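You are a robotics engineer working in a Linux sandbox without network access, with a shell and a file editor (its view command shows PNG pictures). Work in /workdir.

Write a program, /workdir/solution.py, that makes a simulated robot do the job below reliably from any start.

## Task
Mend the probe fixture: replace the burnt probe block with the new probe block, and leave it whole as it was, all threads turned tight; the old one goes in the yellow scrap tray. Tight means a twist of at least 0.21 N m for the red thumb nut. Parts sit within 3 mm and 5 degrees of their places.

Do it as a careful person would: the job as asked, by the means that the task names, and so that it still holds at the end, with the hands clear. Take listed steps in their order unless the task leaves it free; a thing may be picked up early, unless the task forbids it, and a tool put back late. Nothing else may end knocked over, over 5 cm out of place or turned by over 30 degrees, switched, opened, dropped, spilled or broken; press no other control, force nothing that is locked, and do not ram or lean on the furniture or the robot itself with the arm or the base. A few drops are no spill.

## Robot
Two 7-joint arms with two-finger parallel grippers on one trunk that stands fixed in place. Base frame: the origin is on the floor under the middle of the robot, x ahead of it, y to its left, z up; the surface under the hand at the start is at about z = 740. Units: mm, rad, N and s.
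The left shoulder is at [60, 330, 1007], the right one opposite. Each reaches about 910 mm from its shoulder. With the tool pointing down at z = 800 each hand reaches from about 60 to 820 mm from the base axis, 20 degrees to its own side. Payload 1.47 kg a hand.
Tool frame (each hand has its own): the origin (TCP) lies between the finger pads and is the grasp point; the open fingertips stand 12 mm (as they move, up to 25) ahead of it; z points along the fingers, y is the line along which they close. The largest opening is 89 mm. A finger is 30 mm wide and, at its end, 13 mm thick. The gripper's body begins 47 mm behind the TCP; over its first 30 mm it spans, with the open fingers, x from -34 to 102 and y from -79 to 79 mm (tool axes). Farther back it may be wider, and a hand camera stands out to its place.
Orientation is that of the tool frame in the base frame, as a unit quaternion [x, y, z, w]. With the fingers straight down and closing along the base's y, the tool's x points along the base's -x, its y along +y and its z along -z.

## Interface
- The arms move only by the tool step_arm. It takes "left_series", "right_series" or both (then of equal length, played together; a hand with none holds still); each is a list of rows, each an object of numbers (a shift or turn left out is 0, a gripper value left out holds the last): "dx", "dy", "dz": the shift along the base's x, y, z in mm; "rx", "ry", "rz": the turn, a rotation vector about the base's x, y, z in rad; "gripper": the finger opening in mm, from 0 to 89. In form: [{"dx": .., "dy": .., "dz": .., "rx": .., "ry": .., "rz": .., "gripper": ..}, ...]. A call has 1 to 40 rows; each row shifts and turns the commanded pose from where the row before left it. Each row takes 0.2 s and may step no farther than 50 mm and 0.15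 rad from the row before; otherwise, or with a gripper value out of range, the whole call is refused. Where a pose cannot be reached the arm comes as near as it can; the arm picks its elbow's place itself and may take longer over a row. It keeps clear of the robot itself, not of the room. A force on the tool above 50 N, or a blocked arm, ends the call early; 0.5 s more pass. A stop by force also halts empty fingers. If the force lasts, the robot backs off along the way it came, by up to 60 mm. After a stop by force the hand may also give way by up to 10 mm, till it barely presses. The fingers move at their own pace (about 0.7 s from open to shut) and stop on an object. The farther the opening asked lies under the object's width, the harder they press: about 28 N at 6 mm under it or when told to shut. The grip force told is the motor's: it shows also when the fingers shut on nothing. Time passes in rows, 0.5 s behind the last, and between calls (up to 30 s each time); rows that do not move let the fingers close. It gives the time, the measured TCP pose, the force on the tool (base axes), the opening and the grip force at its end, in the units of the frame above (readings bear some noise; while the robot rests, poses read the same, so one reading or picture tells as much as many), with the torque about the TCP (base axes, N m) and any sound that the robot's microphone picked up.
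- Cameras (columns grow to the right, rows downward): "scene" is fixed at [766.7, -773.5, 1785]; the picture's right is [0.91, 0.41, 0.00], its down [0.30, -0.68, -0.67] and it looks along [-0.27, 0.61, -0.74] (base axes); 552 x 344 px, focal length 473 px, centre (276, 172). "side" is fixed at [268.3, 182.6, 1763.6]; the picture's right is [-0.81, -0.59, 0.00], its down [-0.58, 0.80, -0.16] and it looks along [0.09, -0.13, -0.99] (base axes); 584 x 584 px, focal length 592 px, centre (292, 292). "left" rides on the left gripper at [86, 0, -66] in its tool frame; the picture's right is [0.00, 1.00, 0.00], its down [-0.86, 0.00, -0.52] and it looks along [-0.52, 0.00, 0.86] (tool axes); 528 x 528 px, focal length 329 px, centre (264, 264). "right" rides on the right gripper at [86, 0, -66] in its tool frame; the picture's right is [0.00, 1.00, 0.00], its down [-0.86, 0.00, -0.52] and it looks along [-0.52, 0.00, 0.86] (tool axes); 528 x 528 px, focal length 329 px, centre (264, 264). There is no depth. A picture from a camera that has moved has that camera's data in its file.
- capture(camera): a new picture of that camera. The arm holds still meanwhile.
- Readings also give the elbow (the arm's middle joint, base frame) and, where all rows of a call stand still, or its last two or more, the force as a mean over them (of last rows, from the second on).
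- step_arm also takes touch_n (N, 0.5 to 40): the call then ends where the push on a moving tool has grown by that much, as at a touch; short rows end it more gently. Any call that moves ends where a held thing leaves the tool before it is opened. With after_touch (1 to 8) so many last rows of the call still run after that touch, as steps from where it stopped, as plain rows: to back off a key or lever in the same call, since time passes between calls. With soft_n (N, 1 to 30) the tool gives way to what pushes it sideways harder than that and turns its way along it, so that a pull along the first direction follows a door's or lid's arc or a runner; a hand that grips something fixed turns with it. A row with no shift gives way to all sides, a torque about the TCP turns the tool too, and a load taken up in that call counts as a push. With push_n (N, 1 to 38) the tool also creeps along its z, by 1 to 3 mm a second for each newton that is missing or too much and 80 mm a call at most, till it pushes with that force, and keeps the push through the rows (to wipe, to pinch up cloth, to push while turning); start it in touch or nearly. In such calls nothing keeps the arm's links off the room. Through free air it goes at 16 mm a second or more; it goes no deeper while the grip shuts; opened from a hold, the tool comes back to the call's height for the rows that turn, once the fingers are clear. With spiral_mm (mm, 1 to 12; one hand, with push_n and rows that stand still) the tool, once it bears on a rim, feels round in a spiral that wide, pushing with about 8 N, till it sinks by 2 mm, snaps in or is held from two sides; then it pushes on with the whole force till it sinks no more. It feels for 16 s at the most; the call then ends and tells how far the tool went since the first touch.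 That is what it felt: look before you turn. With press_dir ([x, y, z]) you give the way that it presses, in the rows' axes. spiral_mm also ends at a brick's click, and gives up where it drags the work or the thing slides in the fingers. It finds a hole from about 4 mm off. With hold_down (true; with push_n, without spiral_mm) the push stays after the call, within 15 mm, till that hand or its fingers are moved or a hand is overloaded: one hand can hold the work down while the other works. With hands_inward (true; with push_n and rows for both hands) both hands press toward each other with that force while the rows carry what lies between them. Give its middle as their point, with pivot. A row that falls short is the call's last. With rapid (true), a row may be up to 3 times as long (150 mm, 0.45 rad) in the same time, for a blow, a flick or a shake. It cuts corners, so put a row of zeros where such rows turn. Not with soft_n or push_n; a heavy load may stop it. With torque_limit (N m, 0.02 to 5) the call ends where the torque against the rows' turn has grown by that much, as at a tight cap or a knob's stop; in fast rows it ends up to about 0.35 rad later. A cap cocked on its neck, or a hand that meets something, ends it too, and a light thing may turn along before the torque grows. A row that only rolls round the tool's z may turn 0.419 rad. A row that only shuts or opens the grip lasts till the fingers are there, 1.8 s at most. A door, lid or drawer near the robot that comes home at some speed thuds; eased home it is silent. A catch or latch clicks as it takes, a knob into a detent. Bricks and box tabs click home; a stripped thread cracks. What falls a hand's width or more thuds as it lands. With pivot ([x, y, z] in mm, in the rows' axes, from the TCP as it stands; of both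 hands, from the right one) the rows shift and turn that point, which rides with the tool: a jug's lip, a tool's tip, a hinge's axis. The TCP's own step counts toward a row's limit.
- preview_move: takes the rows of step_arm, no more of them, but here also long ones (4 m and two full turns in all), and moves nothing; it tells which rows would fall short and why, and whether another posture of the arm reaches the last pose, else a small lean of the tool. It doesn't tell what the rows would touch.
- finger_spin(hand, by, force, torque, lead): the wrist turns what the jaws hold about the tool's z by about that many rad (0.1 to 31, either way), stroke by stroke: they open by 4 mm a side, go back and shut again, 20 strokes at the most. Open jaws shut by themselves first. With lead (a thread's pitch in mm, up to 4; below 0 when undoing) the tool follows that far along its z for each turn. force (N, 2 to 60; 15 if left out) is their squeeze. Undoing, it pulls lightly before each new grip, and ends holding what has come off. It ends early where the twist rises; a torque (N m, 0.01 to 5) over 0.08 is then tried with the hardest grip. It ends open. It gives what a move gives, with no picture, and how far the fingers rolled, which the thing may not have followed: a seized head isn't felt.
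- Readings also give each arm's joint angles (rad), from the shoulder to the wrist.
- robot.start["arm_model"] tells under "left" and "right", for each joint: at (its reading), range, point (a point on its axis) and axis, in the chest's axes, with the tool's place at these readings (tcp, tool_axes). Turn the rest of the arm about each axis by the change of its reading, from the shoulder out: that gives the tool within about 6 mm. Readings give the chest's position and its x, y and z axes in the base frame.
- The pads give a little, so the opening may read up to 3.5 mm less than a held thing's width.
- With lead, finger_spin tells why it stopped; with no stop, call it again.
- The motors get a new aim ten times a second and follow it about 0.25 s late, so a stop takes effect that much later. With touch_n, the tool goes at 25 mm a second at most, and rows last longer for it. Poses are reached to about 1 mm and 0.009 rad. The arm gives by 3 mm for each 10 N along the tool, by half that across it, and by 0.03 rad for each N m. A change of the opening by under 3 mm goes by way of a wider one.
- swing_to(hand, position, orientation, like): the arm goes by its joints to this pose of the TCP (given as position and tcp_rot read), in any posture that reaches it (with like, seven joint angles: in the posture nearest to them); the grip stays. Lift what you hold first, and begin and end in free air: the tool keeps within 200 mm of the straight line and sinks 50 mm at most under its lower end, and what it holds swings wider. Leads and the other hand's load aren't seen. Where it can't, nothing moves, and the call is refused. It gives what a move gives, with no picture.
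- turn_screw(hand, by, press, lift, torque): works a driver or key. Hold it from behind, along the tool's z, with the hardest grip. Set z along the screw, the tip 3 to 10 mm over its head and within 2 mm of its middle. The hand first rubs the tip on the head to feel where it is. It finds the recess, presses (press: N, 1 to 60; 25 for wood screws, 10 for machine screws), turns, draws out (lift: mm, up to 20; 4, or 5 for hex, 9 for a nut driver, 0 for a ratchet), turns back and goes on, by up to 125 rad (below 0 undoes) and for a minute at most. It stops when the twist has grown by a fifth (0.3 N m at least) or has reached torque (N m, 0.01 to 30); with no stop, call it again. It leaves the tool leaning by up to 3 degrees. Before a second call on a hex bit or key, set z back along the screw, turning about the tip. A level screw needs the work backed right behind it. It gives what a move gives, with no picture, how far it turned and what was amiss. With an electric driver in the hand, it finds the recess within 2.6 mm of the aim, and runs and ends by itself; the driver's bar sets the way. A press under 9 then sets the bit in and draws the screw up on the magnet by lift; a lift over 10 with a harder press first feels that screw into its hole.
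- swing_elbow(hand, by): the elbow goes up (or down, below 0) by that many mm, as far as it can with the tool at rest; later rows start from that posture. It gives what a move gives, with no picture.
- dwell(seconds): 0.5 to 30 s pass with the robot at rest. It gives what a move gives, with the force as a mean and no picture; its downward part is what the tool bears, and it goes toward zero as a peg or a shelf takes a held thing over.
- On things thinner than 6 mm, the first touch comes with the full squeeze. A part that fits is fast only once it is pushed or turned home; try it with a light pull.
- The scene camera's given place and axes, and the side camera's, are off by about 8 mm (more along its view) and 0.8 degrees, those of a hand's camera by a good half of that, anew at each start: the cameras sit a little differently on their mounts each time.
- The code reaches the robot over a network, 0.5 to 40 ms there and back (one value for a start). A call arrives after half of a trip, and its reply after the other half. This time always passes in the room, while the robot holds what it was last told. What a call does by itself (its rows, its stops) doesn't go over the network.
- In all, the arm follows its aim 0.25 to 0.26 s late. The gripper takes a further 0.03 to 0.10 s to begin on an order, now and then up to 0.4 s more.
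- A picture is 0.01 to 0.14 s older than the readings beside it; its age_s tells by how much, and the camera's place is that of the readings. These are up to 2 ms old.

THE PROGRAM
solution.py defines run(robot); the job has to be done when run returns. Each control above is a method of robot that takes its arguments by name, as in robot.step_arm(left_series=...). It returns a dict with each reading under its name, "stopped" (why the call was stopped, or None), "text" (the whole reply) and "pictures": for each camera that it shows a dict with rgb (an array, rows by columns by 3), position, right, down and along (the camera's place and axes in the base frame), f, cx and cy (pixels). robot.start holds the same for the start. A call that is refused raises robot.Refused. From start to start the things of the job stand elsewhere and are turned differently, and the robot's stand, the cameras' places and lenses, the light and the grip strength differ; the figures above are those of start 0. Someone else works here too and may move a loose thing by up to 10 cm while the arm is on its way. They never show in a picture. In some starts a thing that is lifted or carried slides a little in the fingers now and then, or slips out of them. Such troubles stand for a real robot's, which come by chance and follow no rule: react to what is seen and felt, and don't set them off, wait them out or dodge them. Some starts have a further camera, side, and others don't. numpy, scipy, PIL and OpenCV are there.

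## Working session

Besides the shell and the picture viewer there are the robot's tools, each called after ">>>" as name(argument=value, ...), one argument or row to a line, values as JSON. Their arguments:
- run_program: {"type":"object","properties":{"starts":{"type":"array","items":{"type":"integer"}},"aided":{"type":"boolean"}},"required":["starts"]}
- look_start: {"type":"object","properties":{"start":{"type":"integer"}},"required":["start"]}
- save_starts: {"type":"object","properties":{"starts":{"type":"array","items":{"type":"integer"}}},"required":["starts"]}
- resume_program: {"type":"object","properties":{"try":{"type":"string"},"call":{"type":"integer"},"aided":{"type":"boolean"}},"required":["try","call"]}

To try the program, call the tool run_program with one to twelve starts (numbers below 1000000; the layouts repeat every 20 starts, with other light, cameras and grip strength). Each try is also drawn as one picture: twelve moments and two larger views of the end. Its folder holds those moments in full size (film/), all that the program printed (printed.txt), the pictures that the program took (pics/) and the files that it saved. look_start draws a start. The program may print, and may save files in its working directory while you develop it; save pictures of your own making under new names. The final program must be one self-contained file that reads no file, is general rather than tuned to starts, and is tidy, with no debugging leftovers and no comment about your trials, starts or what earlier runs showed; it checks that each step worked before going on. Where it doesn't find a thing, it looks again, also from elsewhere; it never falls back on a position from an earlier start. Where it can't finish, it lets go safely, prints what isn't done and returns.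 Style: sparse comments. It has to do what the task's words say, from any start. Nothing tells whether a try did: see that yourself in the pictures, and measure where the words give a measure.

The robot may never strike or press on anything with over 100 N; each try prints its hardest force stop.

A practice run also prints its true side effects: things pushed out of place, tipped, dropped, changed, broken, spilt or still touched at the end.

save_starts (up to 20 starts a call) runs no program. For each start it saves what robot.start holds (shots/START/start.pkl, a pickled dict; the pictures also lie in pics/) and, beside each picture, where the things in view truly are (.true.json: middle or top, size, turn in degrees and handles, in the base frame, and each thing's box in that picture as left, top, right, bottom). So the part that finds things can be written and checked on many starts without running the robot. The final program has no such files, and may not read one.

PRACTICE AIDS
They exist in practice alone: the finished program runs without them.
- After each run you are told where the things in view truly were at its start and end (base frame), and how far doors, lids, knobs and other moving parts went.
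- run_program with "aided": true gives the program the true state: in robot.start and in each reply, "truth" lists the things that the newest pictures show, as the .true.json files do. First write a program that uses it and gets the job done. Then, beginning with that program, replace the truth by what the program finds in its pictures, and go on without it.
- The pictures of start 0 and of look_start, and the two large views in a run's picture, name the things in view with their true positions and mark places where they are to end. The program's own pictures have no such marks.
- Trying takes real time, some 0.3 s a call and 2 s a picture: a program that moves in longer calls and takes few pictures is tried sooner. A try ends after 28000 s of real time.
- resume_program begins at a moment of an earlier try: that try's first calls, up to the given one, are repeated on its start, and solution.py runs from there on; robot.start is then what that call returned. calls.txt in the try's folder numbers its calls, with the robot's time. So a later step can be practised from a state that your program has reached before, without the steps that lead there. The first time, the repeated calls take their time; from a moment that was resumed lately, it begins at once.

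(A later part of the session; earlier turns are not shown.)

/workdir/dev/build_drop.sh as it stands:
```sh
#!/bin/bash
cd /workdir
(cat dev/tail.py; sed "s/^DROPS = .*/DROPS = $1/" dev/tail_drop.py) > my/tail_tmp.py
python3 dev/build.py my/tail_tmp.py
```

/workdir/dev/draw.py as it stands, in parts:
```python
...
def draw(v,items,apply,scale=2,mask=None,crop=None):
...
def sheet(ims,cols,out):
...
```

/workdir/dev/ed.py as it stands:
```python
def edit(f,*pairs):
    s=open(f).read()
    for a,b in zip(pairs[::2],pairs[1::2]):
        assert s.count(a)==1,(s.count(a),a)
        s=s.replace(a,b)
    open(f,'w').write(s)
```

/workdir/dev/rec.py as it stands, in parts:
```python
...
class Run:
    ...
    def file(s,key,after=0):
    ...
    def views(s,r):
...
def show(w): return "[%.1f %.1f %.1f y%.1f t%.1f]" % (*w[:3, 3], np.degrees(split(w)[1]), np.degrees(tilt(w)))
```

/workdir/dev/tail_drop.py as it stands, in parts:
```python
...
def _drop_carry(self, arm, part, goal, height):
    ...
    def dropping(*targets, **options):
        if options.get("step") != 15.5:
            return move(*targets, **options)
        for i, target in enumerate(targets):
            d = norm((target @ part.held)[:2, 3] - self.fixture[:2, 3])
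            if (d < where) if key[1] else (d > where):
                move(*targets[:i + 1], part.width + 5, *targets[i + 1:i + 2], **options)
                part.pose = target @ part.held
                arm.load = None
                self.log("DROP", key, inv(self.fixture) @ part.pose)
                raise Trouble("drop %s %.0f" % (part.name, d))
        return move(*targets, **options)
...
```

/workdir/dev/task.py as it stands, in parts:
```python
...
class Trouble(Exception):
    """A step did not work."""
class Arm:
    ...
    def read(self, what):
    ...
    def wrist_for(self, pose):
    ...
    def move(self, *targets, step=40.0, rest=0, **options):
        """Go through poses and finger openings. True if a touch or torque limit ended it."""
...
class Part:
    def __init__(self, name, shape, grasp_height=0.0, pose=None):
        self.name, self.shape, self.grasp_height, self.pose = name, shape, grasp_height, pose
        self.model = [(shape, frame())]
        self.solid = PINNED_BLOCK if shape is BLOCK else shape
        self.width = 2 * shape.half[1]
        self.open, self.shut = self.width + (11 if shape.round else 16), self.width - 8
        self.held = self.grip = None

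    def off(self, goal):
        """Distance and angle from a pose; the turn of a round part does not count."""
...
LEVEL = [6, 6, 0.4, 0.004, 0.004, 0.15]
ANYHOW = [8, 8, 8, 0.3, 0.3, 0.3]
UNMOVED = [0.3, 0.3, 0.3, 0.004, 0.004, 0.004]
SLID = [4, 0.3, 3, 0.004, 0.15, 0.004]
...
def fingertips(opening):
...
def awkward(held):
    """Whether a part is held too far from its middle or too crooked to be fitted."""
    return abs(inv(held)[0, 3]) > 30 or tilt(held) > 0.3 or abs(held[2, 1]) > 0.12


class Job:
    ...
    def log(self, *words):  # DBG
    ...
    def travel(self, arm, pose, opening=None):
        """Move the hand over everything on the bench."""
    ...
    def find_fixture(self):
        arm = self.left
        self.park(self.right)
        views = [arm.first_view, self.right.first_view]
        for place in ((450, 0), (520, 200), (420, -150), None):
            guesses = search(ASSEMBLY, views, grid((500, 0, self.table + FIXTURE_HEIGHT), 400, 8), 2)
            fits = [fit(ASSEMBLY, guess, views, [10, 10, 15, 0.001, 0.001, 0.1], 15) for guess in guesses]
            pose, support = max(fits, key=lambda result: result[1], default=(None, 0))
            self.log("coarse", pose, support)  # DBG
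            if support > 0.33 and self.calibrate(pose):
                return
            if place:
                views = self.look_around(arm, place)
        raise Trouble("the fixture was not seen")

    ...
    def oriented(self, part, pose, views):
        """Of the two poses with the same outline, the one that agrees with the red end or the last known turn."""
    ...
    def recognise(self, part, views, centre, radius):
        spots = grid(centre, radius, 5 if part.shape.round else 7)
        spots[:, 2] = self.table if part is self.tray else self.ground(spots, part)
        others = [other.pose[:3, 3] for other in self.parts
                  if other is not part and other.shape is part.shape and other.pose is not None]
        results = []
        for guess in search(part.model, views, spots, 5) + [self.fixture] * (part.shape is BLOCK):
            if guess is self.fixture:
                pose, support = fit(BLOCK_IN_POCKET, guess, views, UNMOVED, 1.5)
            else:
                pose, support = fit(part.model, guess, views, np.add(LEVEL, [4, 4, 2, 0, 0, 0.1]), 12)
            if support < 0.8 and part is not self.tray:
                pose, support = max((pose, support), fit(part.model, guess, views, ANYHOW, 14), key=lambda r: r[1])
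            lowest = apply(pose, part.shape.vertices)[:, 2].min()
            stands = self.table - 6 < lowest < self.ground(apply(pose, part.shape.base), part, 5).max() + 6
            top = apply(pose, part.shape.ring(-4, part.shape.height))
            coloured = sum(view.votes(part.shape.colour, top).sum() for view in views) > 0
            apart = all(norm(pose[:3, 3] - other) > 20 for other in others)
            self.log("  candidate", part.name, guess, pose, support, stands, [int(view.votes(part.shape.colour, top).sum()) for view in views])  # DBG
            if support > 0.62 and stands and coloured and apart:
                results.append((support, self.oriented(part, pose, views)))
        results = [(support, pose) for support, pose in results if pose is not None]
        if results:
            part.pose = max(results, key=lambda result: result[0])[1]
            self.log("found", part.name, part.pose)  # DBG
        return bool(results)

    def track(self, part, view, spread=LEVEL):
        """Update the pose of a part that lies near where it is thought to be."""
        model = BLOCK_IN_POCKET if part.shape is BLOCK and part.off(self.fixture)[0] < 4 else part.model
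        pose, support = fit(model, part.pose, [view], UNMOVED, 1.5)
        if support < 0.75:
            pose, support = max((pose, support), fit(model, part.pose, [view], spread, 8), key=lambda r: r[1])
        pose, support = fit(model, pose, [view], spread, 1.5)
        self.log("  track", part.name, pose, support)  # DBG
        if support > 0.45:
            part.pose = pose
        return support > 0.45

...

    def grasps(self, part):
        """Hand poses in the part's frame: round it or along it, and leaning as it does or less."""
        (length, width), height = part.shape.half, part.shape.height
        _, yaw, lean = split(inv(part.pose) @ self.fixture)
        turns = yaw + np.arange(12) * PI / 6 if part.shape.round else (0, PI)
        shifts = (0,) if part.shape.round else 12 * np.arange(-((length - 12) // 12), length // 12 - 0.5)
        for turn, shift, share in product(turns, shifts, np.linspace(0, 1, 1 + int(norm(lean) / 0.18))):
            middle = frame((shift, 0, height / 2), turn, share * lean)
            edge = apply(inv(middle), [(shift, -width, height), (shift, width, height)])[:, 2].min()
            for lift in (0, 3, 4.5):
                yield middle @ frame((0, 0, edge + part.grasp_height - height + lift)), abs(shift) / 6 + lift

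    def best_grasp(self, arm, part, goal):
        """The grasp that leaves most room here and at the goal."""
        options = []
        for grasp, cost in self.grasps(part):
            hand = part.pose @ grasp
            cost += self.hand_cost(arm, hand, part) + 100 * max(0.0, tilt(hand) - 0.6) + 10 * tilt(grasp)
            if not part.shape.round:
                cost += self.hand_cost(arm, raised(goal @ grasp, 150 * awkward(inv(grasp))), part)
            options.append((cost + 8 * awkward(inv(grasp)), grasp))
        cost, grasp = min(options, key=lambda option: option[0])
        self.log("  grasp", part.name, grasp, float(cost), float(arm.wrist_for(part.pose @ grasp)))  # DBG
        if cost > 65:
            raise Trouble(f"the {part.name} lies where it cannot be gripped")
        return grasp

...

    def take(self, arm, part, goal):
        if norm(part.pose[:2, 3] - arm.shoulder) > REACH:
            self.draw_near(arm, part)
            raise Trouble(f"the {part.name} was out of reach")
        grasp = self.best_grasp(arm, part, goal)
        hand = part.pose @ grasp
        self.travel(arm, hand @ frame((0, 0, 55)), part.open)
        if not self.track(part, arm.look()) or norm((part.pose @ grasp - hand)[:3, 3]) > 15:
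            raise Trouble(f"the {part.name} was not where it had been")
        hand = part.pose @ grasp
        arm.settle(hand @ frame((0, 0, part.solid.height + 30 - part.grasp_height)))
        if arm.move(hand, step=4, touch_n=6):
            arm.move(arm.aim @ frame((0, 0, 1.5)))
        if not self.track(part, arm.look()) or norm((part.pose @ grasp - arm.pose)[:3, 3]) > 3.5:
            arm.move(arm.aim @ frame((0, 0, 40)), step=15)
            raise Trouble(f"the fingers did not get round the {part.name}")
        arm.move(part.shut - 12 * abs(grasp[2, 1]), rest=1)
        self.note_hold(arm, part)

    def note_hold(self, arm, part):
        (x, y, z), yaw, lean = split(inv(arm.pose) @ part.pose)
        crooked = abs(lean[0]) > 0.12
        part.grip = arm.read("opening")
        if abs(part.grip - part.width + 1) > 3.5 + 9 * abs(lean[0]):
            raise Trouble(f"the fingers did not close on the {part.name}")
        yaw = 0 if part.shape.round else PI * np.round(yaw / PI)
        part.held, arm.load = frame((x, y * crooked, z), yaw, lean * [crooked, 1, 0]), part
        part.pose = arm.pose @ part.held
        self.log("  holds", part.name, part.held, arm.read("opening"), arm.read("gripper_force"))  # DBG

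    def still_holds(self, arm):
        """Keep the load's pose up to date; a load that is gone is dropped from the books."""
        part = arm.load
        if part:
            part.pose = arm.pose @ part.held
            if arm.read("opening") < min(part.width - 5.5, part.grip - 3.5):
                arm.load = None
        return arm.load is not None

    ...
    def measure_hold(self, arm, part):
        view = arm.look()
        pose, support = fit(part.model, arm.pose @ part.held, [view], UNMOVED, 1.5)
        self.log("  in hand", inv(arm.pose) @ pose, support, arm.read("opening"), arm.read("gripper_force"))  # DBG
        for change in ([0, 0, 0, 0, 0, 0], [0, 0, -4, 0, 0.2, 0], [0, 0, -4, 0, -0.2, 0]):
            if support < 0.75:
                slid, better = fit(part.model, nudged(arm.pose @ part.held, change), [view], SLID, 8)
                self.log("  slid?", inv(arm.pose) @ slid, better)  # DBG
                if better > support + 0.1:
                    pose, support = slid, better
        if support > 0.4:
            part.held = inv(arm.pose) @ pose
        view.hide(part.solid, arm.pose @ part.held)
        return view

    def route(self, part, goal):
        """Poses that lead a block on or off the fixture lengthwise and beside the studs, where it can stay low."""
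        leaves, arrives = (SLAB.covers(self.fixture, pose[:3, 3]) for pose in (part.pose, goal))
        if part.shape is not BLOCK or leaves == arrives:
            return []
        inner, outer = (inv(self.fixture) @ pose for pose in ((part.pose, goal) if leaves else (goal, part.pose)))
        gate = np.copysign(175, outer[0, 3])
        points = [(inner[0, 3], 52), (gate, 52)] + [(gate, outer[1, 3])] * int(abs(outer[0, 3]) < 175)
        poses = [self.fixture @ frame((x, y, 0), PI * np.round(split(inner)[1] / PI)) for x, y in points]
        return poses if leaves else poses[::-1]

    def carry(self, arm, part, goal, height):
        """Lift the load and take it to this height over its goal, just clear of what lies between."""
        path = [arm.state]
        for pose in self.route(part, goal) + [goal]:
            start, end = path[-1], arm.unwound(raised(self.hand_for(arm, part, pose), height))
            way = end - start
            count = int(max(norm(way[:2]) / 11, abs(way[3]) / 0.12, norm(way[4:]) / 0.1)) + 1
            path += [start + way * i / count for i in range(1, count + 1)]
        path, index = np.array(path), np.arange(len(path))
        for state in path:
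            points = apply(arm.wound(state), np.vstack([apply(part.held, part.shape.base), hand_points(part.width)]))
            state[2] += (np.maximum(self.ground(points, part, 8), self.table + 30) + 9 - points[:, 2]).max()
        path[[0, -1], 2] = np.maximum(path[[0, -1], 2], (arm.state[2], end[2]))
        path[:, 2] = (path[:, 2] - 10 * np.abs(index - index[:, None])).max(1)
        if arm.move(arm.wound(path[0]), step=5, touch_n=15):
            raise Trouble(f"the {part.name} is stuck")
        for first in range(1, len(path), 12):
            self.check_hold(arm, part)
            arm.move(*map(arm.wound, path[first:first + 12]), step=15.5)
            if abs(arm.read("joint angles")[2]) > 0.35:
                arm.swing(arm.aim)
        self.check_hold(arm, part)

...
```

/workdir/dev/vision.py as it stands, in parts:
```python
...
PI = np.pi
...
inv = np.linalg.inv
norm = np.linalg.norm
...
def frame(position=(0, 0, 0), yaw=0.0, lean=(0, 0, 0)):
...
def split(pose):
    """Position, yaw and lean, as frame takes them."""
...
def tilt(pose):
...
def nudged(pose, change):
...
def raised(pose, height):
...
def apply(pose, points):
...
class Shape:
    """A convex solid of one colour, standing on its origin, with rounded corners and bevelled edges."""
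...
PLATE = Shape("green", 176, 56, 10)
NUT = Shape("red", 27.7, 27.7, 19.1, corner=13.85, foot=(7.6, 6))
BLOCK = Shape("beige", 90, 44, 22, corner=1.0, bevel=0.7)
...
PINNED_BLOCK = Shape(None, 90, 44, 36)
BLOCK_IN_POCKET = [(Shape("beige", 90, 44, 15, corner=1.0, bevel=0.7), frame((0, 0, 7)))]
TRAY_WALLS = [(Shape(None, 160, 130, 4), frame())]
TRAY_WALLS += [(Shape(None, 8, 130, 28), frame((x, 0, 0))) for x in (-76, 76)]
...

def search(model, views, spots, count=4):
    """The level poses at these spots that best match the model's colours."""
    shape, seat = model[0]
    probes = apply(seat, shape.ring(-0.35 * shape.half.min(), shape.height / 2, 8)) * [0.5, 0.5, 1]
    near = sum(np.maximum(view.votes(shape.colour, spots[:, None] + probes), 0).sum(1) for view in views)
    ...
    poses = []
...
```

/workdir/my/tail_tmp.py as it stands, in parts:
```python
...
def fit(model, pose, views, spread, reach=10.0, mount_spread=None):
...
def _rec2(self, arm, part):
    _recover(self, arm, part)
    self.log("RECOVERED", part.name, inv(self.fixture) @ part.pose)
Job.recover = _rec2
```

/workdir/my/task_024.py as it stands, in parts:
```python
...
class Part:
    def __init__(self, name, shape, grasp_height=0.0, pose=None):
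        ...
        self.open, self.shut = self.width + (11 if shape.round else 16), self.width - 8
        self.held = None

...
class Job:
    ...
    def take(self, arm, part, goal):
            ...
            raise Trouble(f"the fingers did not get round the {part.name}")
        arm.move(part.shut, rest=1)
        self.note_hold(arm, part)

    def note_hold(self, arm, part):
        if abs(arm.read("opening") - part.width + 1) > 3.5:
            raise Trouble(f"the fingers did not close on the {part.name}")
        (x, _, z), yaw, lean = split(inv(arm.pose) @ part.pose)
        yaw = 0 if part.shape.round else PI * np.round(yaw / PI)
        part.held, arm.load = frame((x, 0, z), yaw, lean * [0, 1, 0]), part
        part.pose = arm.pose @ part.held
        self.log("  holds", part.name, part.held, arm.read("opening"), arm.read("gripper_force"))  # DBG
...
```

```bash
cd /workdir && for s in 100 103 105 108 111; do echo == $s; grep -A200 -m1 DROP runs/026_start$s/log.txt | grep -v -e candidate -e spot -e found -e "track" | sed '/put the burnt/,$d' | cut -c1-130 | head -16; done; echo; grep -h -A9 "DROP" runs/026_start*/log.txt | grep -e DROP -e RECOV | cut -c1-100 | paste - - | sed 's/RECOVERED//; s/DROP//' | sort -k2,4 | cut -c1-170
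```

```text
== 100
256 DROP ('guard plate', False) [33.3 -4.6 53.0 y6.9 t0.0]
256 TROUBLE drop guard plate 34
270 RECOVERED guard plate [27.0 -24.3 20.7 y1.7 t48.3]
270   grasp guard plate [72.0 -2.7 2.6 y-0.0 t48.3] 34.65 -1.07
296 TROUBLE the fingers did not get round the guard plate
310 RECOVERED guard plate [27.0 -24.3 20.2 y1.8 t48.2]
310   grasp guard plate [72.0 -2.6 2.6 y-0.0 t48.2] 34.63 -1.07
333 TROUBLE the fingers did not close on the guard plate
348 RECOVERED guard plate [26.8 -22.9 21.1 y2.2 t50.3]
348   grasp guard plate [72.0 -3.4 2.2 y-0.0 t50.3] 35.01 -1.06
373 TROUBLE the fingers did not close on the guard plate
388 RECOVERED guard plate [27.0 -21.9 21.1 y2.0 t51.5]
388   grasp guard plate [72.0 -3.8 2.0 y-0.0 t51.5] 34.90 -1.06
413 TROUBLE stopped in row 2 (left hand): the held thing left the tool; the commanded pose is now the measured one
428 RECOVERED guard plate [26.4 -21.5 21.7 y1.6 t52.5]
428   grasp guard plate [-0.0 4.7 17.3 y0.0 t21.0] 52.09 -0.95
== 103
268 DROP ('guard plate', False) [32.2 -3.7 53.0 y8.4 t0.0]
268 TROUBLE drop guard plate 32
283 RECOVERED guard plate [27.4 -23.4 20.6 y2.1 t49.4]
283   grasp guard plate [72.0 -3.0 2.4 y0.0 t49.4] 33.74 -1.00
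309 TROUBLE the fingers did not close on the guard plate
324 RECOVERED guard plate [27.5 -22.4 21.0 y2.0 t50.7]
324   grasp guard plate [72.0 -3.5 2.1 y-0.0 t50.7] 33.97 -1.01
349 TROUBLE the fingers did not close on the guard plate
364 RECOVERED guard plate [27.2 -21.9 21.0 y1.9 t51.4]
364   grasp guard plate [72.0 -3.7 2.0 y0.0 t51.4] 34.62 -1.01
387 TROUBLE the fingers did not close on the guard plate
403 RECOVERED guard plate [27.1 -21.2 21.4 y1.9 t52.6]
403   grasp guard plate [72.0 -4.2 1.8 y-0.0 t52.6] 34.74 -1.00
429 TROUBLE the fingers did not close on the guard plate
445 RECOVERED guard plate [26.9 -20.6 21.5 y2.5 t53.6]
445   grasp guard plate [72.0 -4.5 1.7 y-0.0 t53.6] 36.73 -0.99
== 105
257 DROP ('guard plate', False) [30.6 -3.0 53.1 y12.8 t0.1]
257 TROUBLE drop guard plate 31
272 RECOVERED guard plate [30.8 -42.7 11.5 y3.0 t26.5]
272   grasp guard plate [0.0 0.0 28.5 y0.0 t0.0] 4.76 -0.75
294   holds guard plate [1.0 -0.0 -28.5 y0.0 t0.1] 56.20 23.00
298 TROUBLE stopped in row 11 (left hand): the held thing left the tool; the commanded pose is now the measured one
314 RECOVERED guard plate [155.9 -67.8 -48.6 y81.7 t0.1]
314   grasp guard plate [-48.0 0.0 24.0 y0.0 t0.0] 16.91 0.38
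332   holds guard plate [47.2 -0.0 -24.5 y0.0 t0.1] 56.20 22.90
337   in hand [48.1 -0.6 -24.4 y-0.0 t0.3] 0.94 56.20 22.80
341   gap -0.03 [-0.7 -0.7] [0.1, 0.0, -0.5]
344 TROUBLE the guard plate was held awkwardly
359 RECOVERED guard plate [219.5 -20.2 -49.5 y90.0 t0.0]
359   grasp guard plate [0.0 0.0 24.0 y0.0 t0.0] 0.35 0.49
377   holds guard plate [-0.8 -0.0 -22.3 y0.0 t0.3] 56.00 28.00
381   in hand [-0.2 -0.7 -22.4 y0.1 t0.4] 1.02 56.00 27.40
== 108
262 DROP ('guard plate', False) [10.8 -3.5 53.8 y-0.1 t0.5]
262 TROUBLE drop guard plate 11
276 RECOVERED guard plate [10.9 -31.6 17.8 y0.0 t40.5]
276   grasp guard plate [0.0 3.9 21.4 y0.0 t13.5] 31.98 -0.96
300   holds guard plate [0.1 -0.2 -22.7 y-0.0 t13.0] 56.70 27.60
311   in hand [-0.8 0.8 -22.4 y-0.1 t13.1] 1.00 56.70 27.80
315   gap -0.49 [1.6 1.1] [-0.2, -0.1, -0.3]
318 TROUBLE the guard plate was held awkwardly
332 RECOVERED guard plate [321.4 -103.5 -49.4 y0.0 t0.1]
332   grasp guard plate [0.0 0.0 24.0 y180.0 t0.0] 0.62 1.55
348   holds guard plate [0.6 0.0 -24.7 y180.0 t0.4] 56.10 27.60
352   in hand [0.3 0.6 -24.8 y-180.0 t0.4] 0.89 56.10 27.40
356   gap -0.07 [-0.2  0.6] [-0.1, -0.4, -1.1]
== 111
265 DROP ('guard plate', False) [32.0 -2.1 53.0 y-0.0 t0.0]
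265 TROUBLE drop guard plate 32
279 RECOVERED guard plate [28.8 -32.4 17.3 y1.2 t39.9]
279   grasp guard plate [-48.0 3.9 21.5 y-0.0 t13.3] 27.34 -1.02
304 TROUBLE the fingers did not close on the guard plate
320 RECOVERED guard plate [28.5 -35.6 13.0 y0.1 t30.5]
320   grasp guard plate [0.0 0.0 28.5 y0.0 t0.0] 13.29 -1.13
340 TROUBLE the fingers did not close on the guard plate
355 RECOVERED guard plate [28.7 -36.1 13.2 y-0.0 t30.3]
355   grasp guard plate [0.0 0.0 28.5 y0.0 t0.0] 11.64 -1.13
377   holds guard plate [0.8 -0.0 -28.1 y0.0 t0.2] 55.80 22.90
387   in hand [0.9 -0.4 -28.2 y-0.0 t0.0] 1.00 55.80 22.50
392   gap 0.51 [1.4 0.8] [-0.4, 0.7, 0.6]

348  ('burnt block', False) [-0.5 30.9 17.1 y-0.1 t0.1]	362  burnt block [0.4 37.1 5.1 y-0.7 t9.6]
350  ('burnt block', False) [-1.4 52.0 17.0 y0.0 t0.0]	365  burnt block [-0.5 47.2 3.5 y-0.5 t12.3]
356  ('burnt block', False) [-0.9 41.7 17.0 y-0.0 t0.0]	371  burnt block [-1.6 45.9 4.3 y0.1 t8.4]
360  ('burnt block', False) [-99.3 52.0 18.1 y-0.0 t0.0]	375  burnt block [-97.3 52.6 -0.1 y-0.1 t0.1]
363  ('burnt block', False) [-120.7 52.0 9.1 y0.0 t0.0]	377  burnt block [-138.1 50.3 -24.0 y-0.7 t36.8]
404  ('burnt block', False) [-120.8 52.0 9.1 y0.0 t0.0]	419  burnt block [-139.5 53.8 -24.3 y-0.5 t34.3]
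430  ('burnt block', False) [-66.3 52.0 17.0 y0.0 t0.0]	444  burnt block [-65.7 52.1 0.3 y-1.4 t0.1]
436  ('burnt block', False) [-77.4 52.0 17.0 y-0.0 t0.0]	451  burnt block [-75.5 52.1 -0.8 y-1.7 t0.0]
256  ('guard plate', False) [33.3 -4.6 53.0 y6.9 t0.0]	270  guard plate [27.0 -24.3 20.7 y1.7 t48.3]
257  ('guard plate', False) [30.6 -3.0 53.1 y12.8 t0.1]	272  guard plate [30.8 -42.7 11.5 y3.0 t26.5]
258  ('guard plate', False) [10.7 0.1 53.0 y3.7 t0.0]	272  guard plate [12.2 46.2 10.3 y-0.1 t24.6]
260  ('guard plate', False) [21.9 -2.5 53.1 y5.4 t0.1]	274  guard plate [20.7 -3.1 39.2 y5.0 t5.2]
262  ('guard plate', False) [10.8 -3.5 53.8 y-0.1 t0.5]	276  guard plate [10.9 -31.6 17.8 y0.0 t40.5]
262  ('guard plate', False) [20.8 -6.6 53.3 y-0.0 t0.2]	276  guard plate [17.9 -27.5 19.0 y-0.0 t44.4]
265  ('guard plate', False) [32.0 -2.1 53.0 y-0.0 t0.0]	279  guard plate [28.8 -32.4 17.3 y1.2 t39.9]
268  ('guard plate', False) [32.2 -3.7 53.0 y8.4 t0.0]	283  guard plate [27.4 -23.4 20.6 y2.1 t49.4]
269  ('guard plate', False) [11.3 1.3 53.1 y-0.1 t0.1]	284  guard plate [9.4 0.7 43.9 y-0.1 t0.0]
270  ('guard plate', False) [9.9 1.3 53.1 y-0.1 t0.1]	284  guard plate [9.5 1.0 43.8 y-0.5 t0.1]
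272  ('guard plate', False) [20.9 2.4 53.2 y-0.0 t0.2]	286  guard plate [26.5 1.7 40.3 y0.6 t5.2]
273  ('guard plate', False) [10.2 -1.9 53.0 y2.8 t0.0]	288  guard plate [5.5 -26.1 19.5 y-0.1 t46.1]
502  ('guard plate', True) [96.4 12.3 53.0 y-0.0 t0.0]	517  guard plate [95.2 6.4 5.0 y-4.1 t24.0]
510  ('guard plate', True) [96.1 11.9 53.0 y-0.1 t0.0]	524  guard plate [95.6 6.6 5.0 y-4.8 t23.9]
538  ('guard plate', True) [42.4 8.0 53.0 y0.0 t0.0]	552  guard plate [96.4 -1.5 4.5 y-20.5 t24.3]
554  ('guard plate', True) [31.0 -9.7 53.0 y0.0 t0.0]	568  guard plate [28.8 -43.1 11.0 y0.6 t26.2]
568  ('guard plate', True) [98.2 -10.4 53.0 y24.6 t0.0]	583  guard plate [227.9 -64.7 -50.9 y82.4 t0.1]
601  ('guard plate', True) [30.6 -12.2 53.1 y14.1 t0.1]	616  guard plate [32.3 -64.0 -0.6 y15.8 t0.1]
620  ('guard plate', True) [42.8 -2.8 53.0 y-0.0 t0.0]	634  guard plate [50.3 -3.4 22.3 y0.0 t21.8]
662  ('guard plate', True) [87.0 0.2 53.0 y30.0 t0.2]	677  guard plate [96.2 -0.1 4.5 y18.4 t24.1]
434  ('new block', True) [54.7 52.0 17.1 y-0.0 t0.0]	448  new block [54.7 51.7 0.0 y-0.2 t0.1]
436  ('new block', True) [65.6 52.0 17.0 y0.0 t0.0]	450  new block [67.2 49.2 0.9 y-2.6 t0.1]
459  ('new block', True) [-0.0 20.8 17.0 y-0.0 t0.0]	473  new block [0.4 15.4 2.8 y-0.1 t3.4]
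463  ('new block', True) [131.3 52.0 9.1 y-0.0 t0.0]	476  new block [132.6 52.2 -21.1 y0.1 t39.8]
481  ('new block', True) [87.5 52.0 17.0 y-0.0 t0.0]	495  new block [89.4 51.6 0.3 y0.0 t0.1]
504  ('new block', True) [98.4 52.0 17.0 y0.0 t0.0]	518  new block [100.9 52.2 0.3 y0.4 t0.1]
547  ('new block', True) [120.3 52.0 9.2 y0.0 t0.0]	560  new block [144.7 51.7 -25.4 y0.1 t33.7]
595  ('new block', True) [-65.6 52.0 17.0 y0.0 t0.0]	609  new block [-64.5 53.2 0.7 y0.1 t0.0]
```

```bash
cd /workdir && grep -A60 "DROP ('burnt" runs/026_start106/log.txt | grep -v -e candidate -e RECOV | cut -c1-130 | head -24; echo; grep -A40 "DROP ('burnt" runs/026_start101/log.txt | grep -v -e candidate -e RECOV | cut -c1-130 | head -20; echo;  grep -A30 "DROP ('new" runs/026_start110/log.txt | grep -v -e candidate -e RECOV | cut -c1-130 | head -24; grep -B6 "not get round" runs/026_start111/log.txt runs/026_start105/log.txt -h | cut -c1-130
```

```text
348 DROP ('burnt block', False) [-0.5 30.9 17.1 y-0.1 t0.1]
348 TROUBLE drop burnt block 31
362 found burnt block [409.0 20.8 795.2 y89.3 t9.6]
362   grasp burnt block [0.0 0.0 35.5 y180.0 t0.0] 0.43 -0.76
372   track burnt block [409.1 20.2 795.0 y89.2 t9.7] 0.70
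378   track burnt block [409.5 15.7 794.2 y89.3 t9.7] 0.62
380 TROUBLE the fingers did not get round the burnt block
394 found burnt block [409.4 20.7 794.8 y89.3 t10.6]
394   grasp burnt block [0.0 0.0 35.5 y180.0 t0.0] 0.43 -0.76
405   track burnt block [409.6 20.1 794.8 y89.3 t10.6] 0.75
412   track burnt block [409.9 15.7 794.1 y89.3 t10.7] 0.70
413 TROUBLE the fingers did not get round the burnt block
427 found burnt block [409.3 20.7 795.7 y89.3 t11.0]
427   grasp burnt block [0.0 0.0 35.5 y180.0 t0.0] 0.43 -0.76
438   track burnt block [409.6 20.2 795.3 y89.2 t11.0] 0.78
444   track burnt block [409.7 16.0 794.6 y89.2 t11.1] 0.59
446 TROUBLE the fingers did not get round the burnt block
461 found burnt block [409.4 20.6 795.1 y89.3 t10.9]
461   grasp burnt block [0.0 0.0 35.5 y180.0 t0.0] 0.43 -0.76
472   track burnt block [409.7 20.6 795.0 y89.2 t10.9] 0.77
478   track burnt block [409.8 16.0 794.6 y89.2 t11.0] 0.66
480 TROUBLE the fingers did not get round the burnt block
495 found burnt block [409.2 20.8 795.3 y89.3 t10.7]
495   grasp burnt block [0.0 0.0 35.5 y180.0 t0.0] 0.43 -0.76

363 DROP ('burnt block', False) [-120.7 52.0 9.1 y0.0 t0.0]
363 TROUBLE drop burnt block 131
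377 found burnt block [496.9 -118.6 766.2 y89.4 t36.8]
377   grasp burnt block [5.1 -0.1 34.6 y180.0 t12.3] 2.65 -1.14
390   track burnt block [497.1 -118.1 766.9 y89.6 t36.7] 0.94
395   track burnt block [497.4 -119.0 767.6 y89.9 t37.0] 0.88
397   holds burnt block [-1.4 0.0 -34.0 y-180.0 t12.5] 44.10 27.50
403   in hand [-1.5 -0.4 -34.1 y179.9 t12.6] 0.54 44.10 27.30
403   slid? [-1.6 -0.4 -34.0 y179.9 t12.6] 0.55
403   slid? [-1.6 -0.4 -34.1 y179.9 t12.6] 0.54
403   slid? [-1.1 -0.3 -29.2 y-179.9 t19.9] 0.69
403   track scrap tray [547.2 -260.4 741.6 y89.9 t0.5] 0.86
406 TROUBLE something is in the way of the burnt block
411   in hand [-1.1 -0.2 -29.3 y-180.0 t19.9] 0.68 44.10 27.90
411   slid? [-0.4 -0.3 -30.1 y-179.8 t19.5] 0.66
411   slid? [-1.3 -0.2 -34.2 y180.0 t13.0] 0.95
411   track scrap tray [547.4 -258.7 742.6 y90.0 t0.5] 0.86
416   gap 0.18 [0.5 1.2] [0.1, -0.1, -0.7]
418 TROUBLE the burnt block was held awkwardly
432 found burnt block [545.8 -262.2 744.0 y90.6 t2.5]

459 DROP ('new block', True) [-0.0 20.8 17.0 y-0.0 t0.0]
459 TROUBLE drop new block 21
473 found new block [382.1 19.9 792.9 y90.0 t3.4]
473   grasp new block [0.0 0.0 35.5 y0.0 t0.0] 0.33 -0.81
481   track new block [381.8 20.7 793.8 y89.2 t3.4] 0.53
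487   track new block [382.3 21.0 793.3 y90.0 t3.5] 0.68
488   holds new block [0.3 -0.0 -36.6 y0.0 t0.0] 46.10 26.10
492   in hand [0.4 -0.8 -36.5 y0.1 t0.1] 0.56 46.10 26.30
492   slid? [0.0 -0.9 -36.0 y0.2 t0.6] 0.65
492   slid? [0.1 -0.9 -36.0 y0.2 t0.6] 0.65
492   slid? [0.1 -0.9 -36.1 y0.2 t0.6] 0.64
496   gap 8.13 [0.3 0.9] [0.2, 1.0, -1.0]
498   gap 1.63 [0.8 0.6] [-0.3, 1.0, 4.1]
498   gap 1.63 [0.8 0.6] [-0.3, 1.0, 4.1]
502   track new block [398.1 18.1 793.5 y90.0 t0.5] 0.84
502 TROUBLE the new block is not in its place
517 found new block [396.4 19.1 792.6 y90.1 t6.6]
482   gap -0.83 [-0.3  0.4] [-0.3, 0.6, -0.8]
486   track burnt block [497.5 -210.1 741.7 y90.2 t2.0] 0.93
490 == fit the new block elbows 1302.50 1276.80
490   grasp new block [0.0 0.0 35.5 y180.0 t0.0] 0.62 -1.02
495   track new block [717.3 349.4 739.9 y-56.3 t0.2] 0.97
502   track new block [715.8 352.3 739.9 y-52.0 t0.2] 0.22
503 TROUBLE the fingers did not get round the new block
--
544   gap 0.59 [-0.1  0.4] [-0.4, 0.9, 3.4]
548   track new block [396.3 -79.9 791.5 y90.2 t0.4] 1.00
548 == refit the guard plate elbows 1272.70 1280.80
548   grasp guard plate [0.0 0.0 24.0 y0.0 t0.0] 0.24 0.52
555   track guard plate [417.9 119.4 739.7 y179.6 t0.3] 1.00
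561   track guard plate [418.0 115.2 740.1 y179.6 t0.0] 0.50
562 TROUBLE the fingers did not get round the guard plate
```

```bash
cd /workdir && cat dev/rec.py dev/draw.py
```

```text
import sys,pickle,glob,json,numpy as np
sys.path.insert(0,'/workdir/dev')
from draw import *
ns={}
exec(open('/workdir/dev/vision.py').read()+open('/workdir/dev/task.py').read(),ns)
globals().update({k:v for k,v in ns.items() if not k.startswith('__')})
class Run:
    def __init__(s,name):
        s.dir=glob.glob('/workdir/runs/*%s'%name)[-1] if '_' not in name else '/workdir/runs/'+name
        s.fits=pickle.load(open(s.dir+'/fits.pkl','rb'))
        s.files=sorted(glob.glob(s.dir+'/pics/*left.png')+glob.glob(s.dir+'/pics/*right.png'))
        s.pos=np.array([json.load(open(f[:-4]+'.json'))['position'] for f in s.files])
    def file(s,key,after=0):
        d=np.linalg.norm(s.pos-key,axis=1); return s.files[int(d.argmin())]
    def views(s,r):
        out=[]
        cam=None
        for k in r['views']:
            p=picture(s.file(k))
            if cam is None: cam=Camera(p); cam.balance=r['balance']; cam.mount=r['mount'].copy()
            v=View(p,cam); v.file=s.file(k); out.append(v)
        return out
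    def model(s,r): return [(BLOCK_IN_POCKET[0][0] if n=='POCKET' else ns[n],t) for n,t in r['model']]
def show(w): return "[%.1f %.1f %.1f y%.1f t%.1f]" % (*w[:3, 3], np.degrees(split(w)[1]), np.degrees(tilt(w)))
import numpy as np, cv2
from PIL import Image
def draw(v,items,apply,scale=2,mask=None,crop=None):
    im=np.clip(v.rgb/v.level*.6,0,1)
    if mask: im[...,2]=np.clip(im[...,2]+.35*v.masks[mask],0,1)
    im=cv2.resize((im*255).astype(np.uint8),None,fx=scale,fy=scale,interpolation=cv2.INTER_CUBIC)
    S=lambda p:((p+.5)*scale-.5)
    for shape,pose in items:
        h=cv2.convexHull(v.project(apply(pose,shape.vertices)).astype(np.float32))[:,0]
        cv2.polylines(im,[np.round(S(h)*16).astype(np.int32)],True,(0,255,255),1,cv2.LINE_AA,4)
        p,f,n,w,_=v.edges(shape,pose,3)
        for q in f: cv2.circle(im,tuple(np.round(S(q)*16).astype(int)),24,(255,0,255),-1,cv2.LINE_AA,4)
    if crop: im=im[int(crop[1]*scale):int(crop[3]*scale),int(crop[0]*scale):int(crop[2]*scale)]
    return im
def sheet(ims,cols,out):
    h=max(i.shape[0] for i in ims); w=max(i.shape[1] for i in ims)
    M=np.zeros((h*((len(ims)+cols-1)//cols),w*cols,3),np.uint8)
    for k,i in enumerate(ims): M[k//cols*h:k//cols*h+i.shape[0],k%cols*w:k%cols*w+i.shape[1]]=i
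    Image.fromarray(M).save(out)
import json,glob
def picture(f):
    f=f[:-4] if f.endswith('.png') else f
    p={k:(np.array(v) if isinstance(v,list) else v) for k,v in json.load(open(f+'.json')).items()}
    p['rgb']=np.array(Image.open(f+'.png').convert('RGB')); return p
def pics(run,cam=''): return sorted(glob.glob(glob.glob('/workdir/runs/%03d_*'%run)[0]+'/pics/*%s.png'%cam))
```

```bash
cd /workdir && cat > my/v106.py <<'E'
import sys; sys.path.insert(0,'/workdir/dev')
from rec import *
ims=[]
R=Run('026_start106')
f=[r for r in R.fits if r['by']=='track' and r['model'][0][0]=='BLOCK' and abs(r['pose'][0,3]-409)<3]
for r in f[:8]: print(show(r['pose']),show(r['out'][0]),r['out'][1],r['reach'])
for r in (f[3],f[5]):
    v=R.views(r)[0]; print(v.file)
    ims.append(draw(v,[(BLOCK,r['out'][0])],apply,1.3,'beige'))
R=Run('026_start101')
f=[r for r in R.fits if r['by']=='measure_hold' and r['model'][0][0]=='BLOCK']
r=f[0]; v=R.views(r)[0]; ims.append(draw(v,[(BLOCK,r['out'][0])],apply,1.3,'beige'))
sheet(ims,3,'/workdir/my/v106.png')
E
python3 my/v106.py
```

```text
[409.0 20.8 795.2 y89.3 t9.6] [409.1 20.6 795.1 y89.2 t9.6] 0.717948717948718 1.5
[409.0 20.8 795.2 y89.3 t9.6] [409.1 20.2 795.0 y89.2 t9.6] 0.7068965517241379 8
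[409.1 20.6 795.1 y89.2 t9.6] [409.1 20.2 795.0 y89.2 t9.7] 0.6982758620689655 1.5
[409.1 20.2 795.0 y89.2 t9.7] [409.4 20.2 794.8 y89.2 t9.6] 0.5344827586206896 1.5
[409.1 20.2 795.0 y89.2 t9.7] [409.4 15.7 794.5 y89.2 t9.7] 0.603448275862069 8
[409.4 15.7 794.5 y89.2 t9.7] [409.5 15.7 794.2 y89.3 t9.7] 0.6206896551724138 1.5
[409.4 20.7 794.8 y89.3 t10.6] [409.5 20.4 794.9 y89.3 t10.6] 0.7586206896551724 1.5
[409.5 20.4 794.9 y89.3 t10.6] [409.6 20.1 794.8 y89.3 t10.6] 0.75 1.5
/workdir/runs/026_start106/pics/267_right.png
/workdir/runs/026_start106/pics/267_right.png
```

View /workdir/my/v106.png

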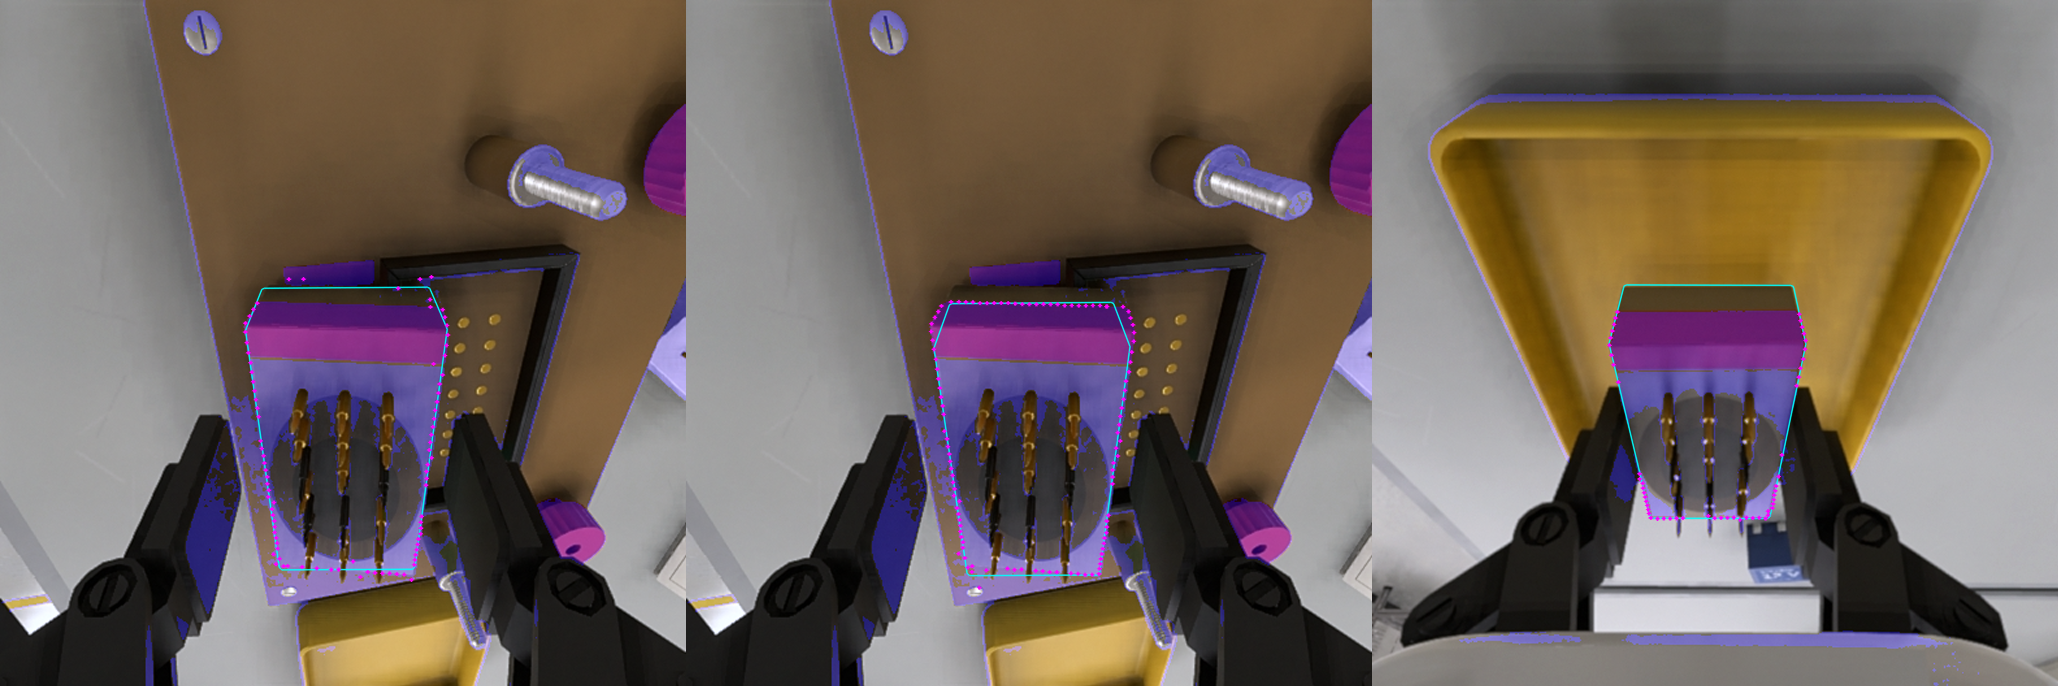

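```bash
cd /workdir && cat > my/band.py <<'E'
import sys; sys.path.insert(0,'/workdir/dev')
from rec import *
import re
def model(z): return [(Shape("beige",90,44,22-z,corner=1.0,bevel=0.7),frame((0,0,z)))]
for d in sorted(glob.glob('/workdir/runs/02[46]_*')):
    R=Run(d.split('/')[-1])
    f=[r for r in R.fits if r['by'] in('measure_hold',) and r['model'][0][0]=='BLOCK' and r['reach']==1.5]
    for r in f:
        v=R.views(r)
        print(d[-12:],v[0].file[-13:-4],'%.2f'%r['out'][1],['%.2f'%fit(model(z),r['pose'],v,UNMOVED,1.5)[1] for z in (7,12,14,15,16,17)])
E
python3 my/band.py | awk '$3<0.85'; python3 my/band.py | awk '{print $3}' | sort -n | tr '\n' ' '
```

```text
024_start100 220_right 0.59 ['0.86', '0.63', '0.62', '0.59', '0.78', '0.78']
024_start101 223_right 0.62 ['0.89', '0.63', '0.65', '0.64', '0.66', '0.73']
024_start102 224_right 0.65 ['0.87', '0.65', '0.62', '0.61', '0.62', '0.76']
024_start103 221_right 0.67 ['0.86', '0.61', '0.61', '0.62', '0.78', '0.80']
024_start104 222_right 0.59 ['0.89', '0.63', '0.65', '0.64', '0.63', '0.78']
024_start105 219_right 0.48 ['0.65', '0.38', '0.41', '0.43', '0.59', '0.67']
024_start105 /251_left 0.64 ['0.64', '0.30', '0.33', '0.61', '0.70', '0.65']
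024_start107 221_right 0.46 ['0.25', '0.44', '0.47', '0.47', '0.48', '0.47']
024_start107 /282_left 0.43 ['0.42', '0.63', '0.64', '0.63', '0.63', '0.63']
024_start108 247_right 0.56 ['0.89', '0.60', '0.60', '0.62', '0.76', '0.80']
024_start110 221_right 0.37 ['0.58', '0.37', '0.44', '0.48', '0.52', '0.47']
024_start111 220_right 0.57 ['0.83', '0.61', '0.62', '0.62', '0.72', '0.77']
026_start101 281_right 0.54 ['0.59', '0.84', '0.56', '0.56', '0.54', '0.53']
026_start101 288_right 0.68 ['0.36', '0.66', '0.34', '0.31', '0.68', '0.69']
026_start104 278_right 0.67 ['0.69', '0.98', '0.68', '0.68', '0.65', '0.65']
026_start105 336_right 0.33 ['0.58', '0.33', '0.33', '0.36', '0.35', '0.65']
026_start106 405_right 0.63 ['0.36', '0.62', '0.61', '0.64', '0.64', '0.73']
026_start108 312_right 0.43 ['0.43', '0.72', '0.83', '0.81', '0.53', '0.47']
026_start108 /368_left 0.64 ['0.37', '0.66', '0.73', '0.66', '0.63', '0.64']
026_start109 281_right 0.60 ['0.45', '0.62', '0.34', '0.31', '0.34', '0.33']
026_start110 277_right 0.70 ['0.42', '0.61', '0.67', '0.71', '0.69', '0.70']
026_start110 /355_left 0.56 ['0.49', '0.51', '0.48', '0.50', '0.49', '0.57']
026_start110 /394_left 0.68 ['0.64', '0.55', '0.57', '0.57', '0.56', '0.54']
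0.33 0.37 0.43 0.43 0.46 0.48 0.54 0.56 0.56 0.57 0.59 0.59 0.60 0.62 0.63 0.64 0.64 0.65 0.67 0.67 0.68 0.68 0.70 0.85 0.87 0.87 0.91 0.92 0.94 0.94 0.94 0.95 0.96 0.96 0.97 0.97 0.97 0.97 0.97 0.98 
```

```bash
cd /workdir && python3 - <<'E'
import sys; sys.path.insert(0,'dev')
from ed import edit
edit('dev/vision.py',
'''BLOCK_IN_POCKET = [(Shape("beige", 90, 44, 15, corner=1.0, bevel=0.7), frame((0, 0, 7)))]
''','''# The foot of a block may be hidden by its pocket, or shaded up to the lower edge of the red band.
IN_POCKET, IN_SHADE = ([(Shape("beige", 90, 44, 22 - z, corner=1.0, bevel=0.7), frame((0, 0, z)))] for z in (7, 12))
''',
'''def search(model,''','''def best(results):
    return max(results, key=lambda result: result[1], default=(None, 0.0))


def search(model,''')
s=open('dev/task.py').read()
a=s.index('    def grasps('); b=s.index('    def best_grasp(')
s=s[:a]+'''    def grasps(self, part):
        """Hand poses in the part's frame, each with a cost: round it or along it, sloping with it or less."""
        length, slope = part.shape.half[0], np.arcsin(part.pose[2, 0])
        turns = split(inv(part.pose) @ self.fixture)[1] + np.arange(12) * PI / 6 if part.shape.round else (0, PI)
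        shifts = [12 * i for i in range(-6, 7) if 12 * abs(i) < length - 10]
        pitches = np.linspace(0, slope, 1 + int(abs(slope) / 0.18))
        for turn, shift, pitch, lift in product(turns, shifts, pitches, (0, 3, 4.5)):
            top = frame((shift, 0, part.shape.height), turn, (0, pitch, 0))
            grasp = top @ frame((0, 0, part.grasp_height - part.shape.height + lift))
            yield grasp, abs(shift) / 6 + lift + 10 * abs(pitch)

'''+s[b:]
open('dev/task.py','w').write(s)
edit('dev/task.py',
'''100 * max(0.0, tilt(hand) - 0.6) + 10 * tilt(grasp)''','''100 * max(0.0, tilt(hand) - 0.55)''',
'''        if cost > 65:''','''        if cost > 55:''',
''' or abs(held[2, 1]) > 0.12
''','''
''',
'''        arm.move(part.shut - 12 * abs(grasp[2, 1]), rest=1)
''','''        arm.move(part.shut, rest=1)
''',
'''        (x, y, z), yaw, lean = split(inv(arm.pose) @ part.pose)
        crooked = abs(lean[0]) > 0.12
        part.grip = arm.read("opening")
        if abs(part.grip - part.width + 1) > 3.5 + 9 * abs(lean[0]):
            raise Trouble(f"the fingers did not close on the {part.name}")
        yaw = 0 if part.shape.round else PI * np.round(yaw / PI)
        part.held, arm.load = frame((x, y * crooked, z), yaw, lean * [crooked, 1, 0]), part
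''','''        if abs(arm.read("opening") - part.width + 1) > 3.5:
            raise Trouble(f"the fingers did not close on the {part.name}")
        (x, _, z), yaw, lean = split(inv(arm.pose) @ part.pose)
        yaw = 0 if part.shape.round else PI * np.round(yaw / PI)
        part.held, arm.load = frame((x, 0, z), yaw, lean * [0, 1, 0]), part
''',
'''min(part.width - 5.5, part.grip - 3.5)''','''part.width - 5.5''',
'''self.held = self.grip = None''','''self.held = None''',
'''            pose, support = max(fits, key=lambda result: result[1], default=(None, 0))
''','''            pose, support = best(fits)
''',
'''            if guess is self.fixture:
                pose, support = fit(BLOCK_IN_POCKET, guess, views, UNMOVED, 1.5)
            else:
                pose, support = fit(part.model, guess, views, np.add(LEVEL, [4, 4, 2, 0, 0, 0.1]), 12)
            if support < 0.8 and part is not self.tray:
                pose, support = max((pose, support), fit(part.model, guess, views, ANYHOW, 14), key=lambda r: r[1])
''','''            if guess is self.fixture:
                pose, support = fit(IN_POCKET, guess, views, UNMOVED, 1.5)
            else:
                pose, support = fit(part.model, guess, views, np.add(LEVEL, [4, 4, 2, 0, 0, 0.1]), 12)
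            if support < 0.8 and part is not self.tray:
                pose, support = best([(pose, support), fit(part.model, guess, views, ANYHOW, 14)])
''',
'''                results.append((support, self.oriented(part, pose, views)))
        results = [(support, pose) for support, pose in results if pose is not None]
        if results:
            part.pose = max(results, key=lambda result: result[0])[1]
''','''                results.append((self.oriented(part, pose, views), support))
        results = [(pose, support) for pose, support in results if pose is not None]
        if results:
            part.pose = best(results)[0]
''',
'''    def track(self, part, view, spread=LEVEL):
        """Update the pose of a part that lies near where it is thought to be."""
        model = BLOCK_IN_POCKET if part.shape is BLOCK and part.off(self.fixture)[0] < 4 else part.model
        pose, support = fit(model, part.pose, [view], UNMOVED, 1.5)
        if support < 0.75:
            pose, support = max((pose, support), fit(model, part.pose, [view], spread, 8), key=lambda r: r[1])
        pose, support = fit(model, pose, [view], spread, 1.5)
''','''    def match(self, part, pose, view, spread, reach):
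        models = [part.model]
        if part.shape is BLOCK:
            models = [IN_POCKET if part.off(self.fixture)[0] < 4 else part.model, IN_SHADE]
        return best(fit(model, pose, [view], spread, reach) for model in models)

    def track(self, part, view, spread=LEVEL):
        """Update the pose of a part that lies near where it is thought to be."""
        pose, support = self.match(part, part.pose, view, UNMOVED, 1.5)
        if support < 0.75:
            moved, better = self.match(part, part.pose, view, spread, 8)
            pose = moved if better > support + 0.1 else pose
        pose, support = self.match(part, pose, view, spread, 1.5)
''',
'''        pose, support = fit(part.model, arm.pose @ part.held, [view], UNMOVED, 1.5)
''','''        pose, support = self.match(part, arm.pose @ part.held, view, UNMOVED, 1.5)
''',
'''                slid, better = fit(part.model, nudged(arm.pose @ part.held, change), [view], SLID, 8)
''','''                slid, better = self.match(part, nudged(arm.pose @ part.held, change), view, SLID, 8)
''',
'''    def take(self, arm, part, goal):
''','''    def flatten(self, arm, part):
        """Press both fingertips on a plate that leans steeply on something, and draw its foot out."""
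        out = np.r_[part.pose[:2, 2], 0] / norm(part.pose[:2, 2])
        position = apply(part.pose, (0, 0, part.shape.height)) + 20 * out + [0, 0, fingertips(89)]
        hands = [frame(position, np.arctan2(out[1], out[0]) + turn) for turn in (0, PI)]
        hand = min(hands, key=lambda hand: abs(arm.wrist_for(hand)))
        self.travel(arm, raised(hand, 25), 89)
        if arm.move(raised(hand, -15), step=3, touch_n=3):
            arm.move(frame(18 * out) @ arm.aim, step=1.5, push_n=4)

    def take(self, arm, part, goal):
        if part is self.plate and abs(part.pose[2, 1]) > 0.48:
            self.flatten(arm, part)
            raise Trouble(f"the {part.name} stood on edge")
''',
'''        """Poses that lead a block on or off the fixture lengthwise and beside the studs, where it can stay low."""
''','''        """Poses that lead a part on or off the fixture lengthwise, on the side away from the loose nuts."""
''',
'''        if part.shape is not BLOCK or leaves == arrives:
''','''        if part.shape.round or leaves == arrives:
''',
'''        poses = [self.fixture @ frame((x, y, 0), PI''','''        if part is self.plate:
            points = [(inner[0, 3] + gate / 5, inner[1, 3] + 12)]
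        poses = [self.fixture @ frame((x, y, 0), PI''',
'''            count = int(max(norm(way[:2]) / 11, abs(way[3]) / 0.12, norm(way[4:]) / 0.1)) + 1
''','''            stride = 40 if norm(way[:2]) < 40 else 11
            count = int(max(norm(way[:2]) / stride, abs(way[3]) / 0.12, norm(way[4:]) / 0.1)) + 1
''',
'''path[first:first + 12]), step=15.5)''','''path[first:first + 12]), step=45)''')
edit('dev/rec.py',"BLOCK_IN_POCKET[0][0] if n=='POCKET'","IN_POCKET[0][0] if n=='POCKET'")
edit('dev/tail_drop.py','''        if options.get("step") != 15.5:
            return move(*targets, **options)
''','''        if options.get("step") != 45:
            return move(*targets, **options)
        if part.name == "guard plate" and abs(where) < 30:
            ends = [norm((t @ part.held)[:2, 3] - self.fixture[:2, 3]) for t in targets]
            if not key[1]:
                a, b = arm.aim, targets[0]
            elif ends[-1] < 3:
                move(*targets[:-1], **options); a, b = arm.aim, targets[-1]
            else:
                return move(*targets, **options)
            t = where / 37 if not key[1] else 1 - where / 37
            mid = a.copy(); mid[:3, 3] += t * (b[:3, 3] - a[:3, 3])
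            move(mid, part.width + 5, rest=1, **options)
            part.pose, arm.load = mid @ part.held, None
            self.log("DROP", key, inv(self.fixture) @ part.pose)
            raise Trouble("drop %s %.0f" % (part.name, where))
''')
E
python3 - <<'E'
import sys; sys.path.insert(0,'/workdir/dev')
from rec import *
# the pitch sign: a share of 1 must give an upright hand
j=Job.__new__(Job); j.fixture=frame((500,0,790),1.57)
p=Part('x',BLOCK,35.5,frame((500,100,760),0.7)@frame(lean=(0,0.6,0)))
print(sorted({round(tilt(p.pose@g),2) for g,c in j.grasps(p)}),len(list(j.grasps(p))))
p=Part('x',NUT,30,frame((500,100,760),0.7)); print(len(list(j.grasps(p))))
p=Part('x',PLATE,30,frame((500,100,760),0.7)); print(len(list(j.grasps(p))))
E
dev/build_drop.sh '{("guard plate",False):(4,26),("guard plate",True):(4,60),("burnt block",False):(15,165),("new block",True):(15,165)}'
```

```text
[np.float64(0.0), np.float64(0.2), np.float64(0.4), np.float64(0.6)] 120
36
78
1165 lines
```

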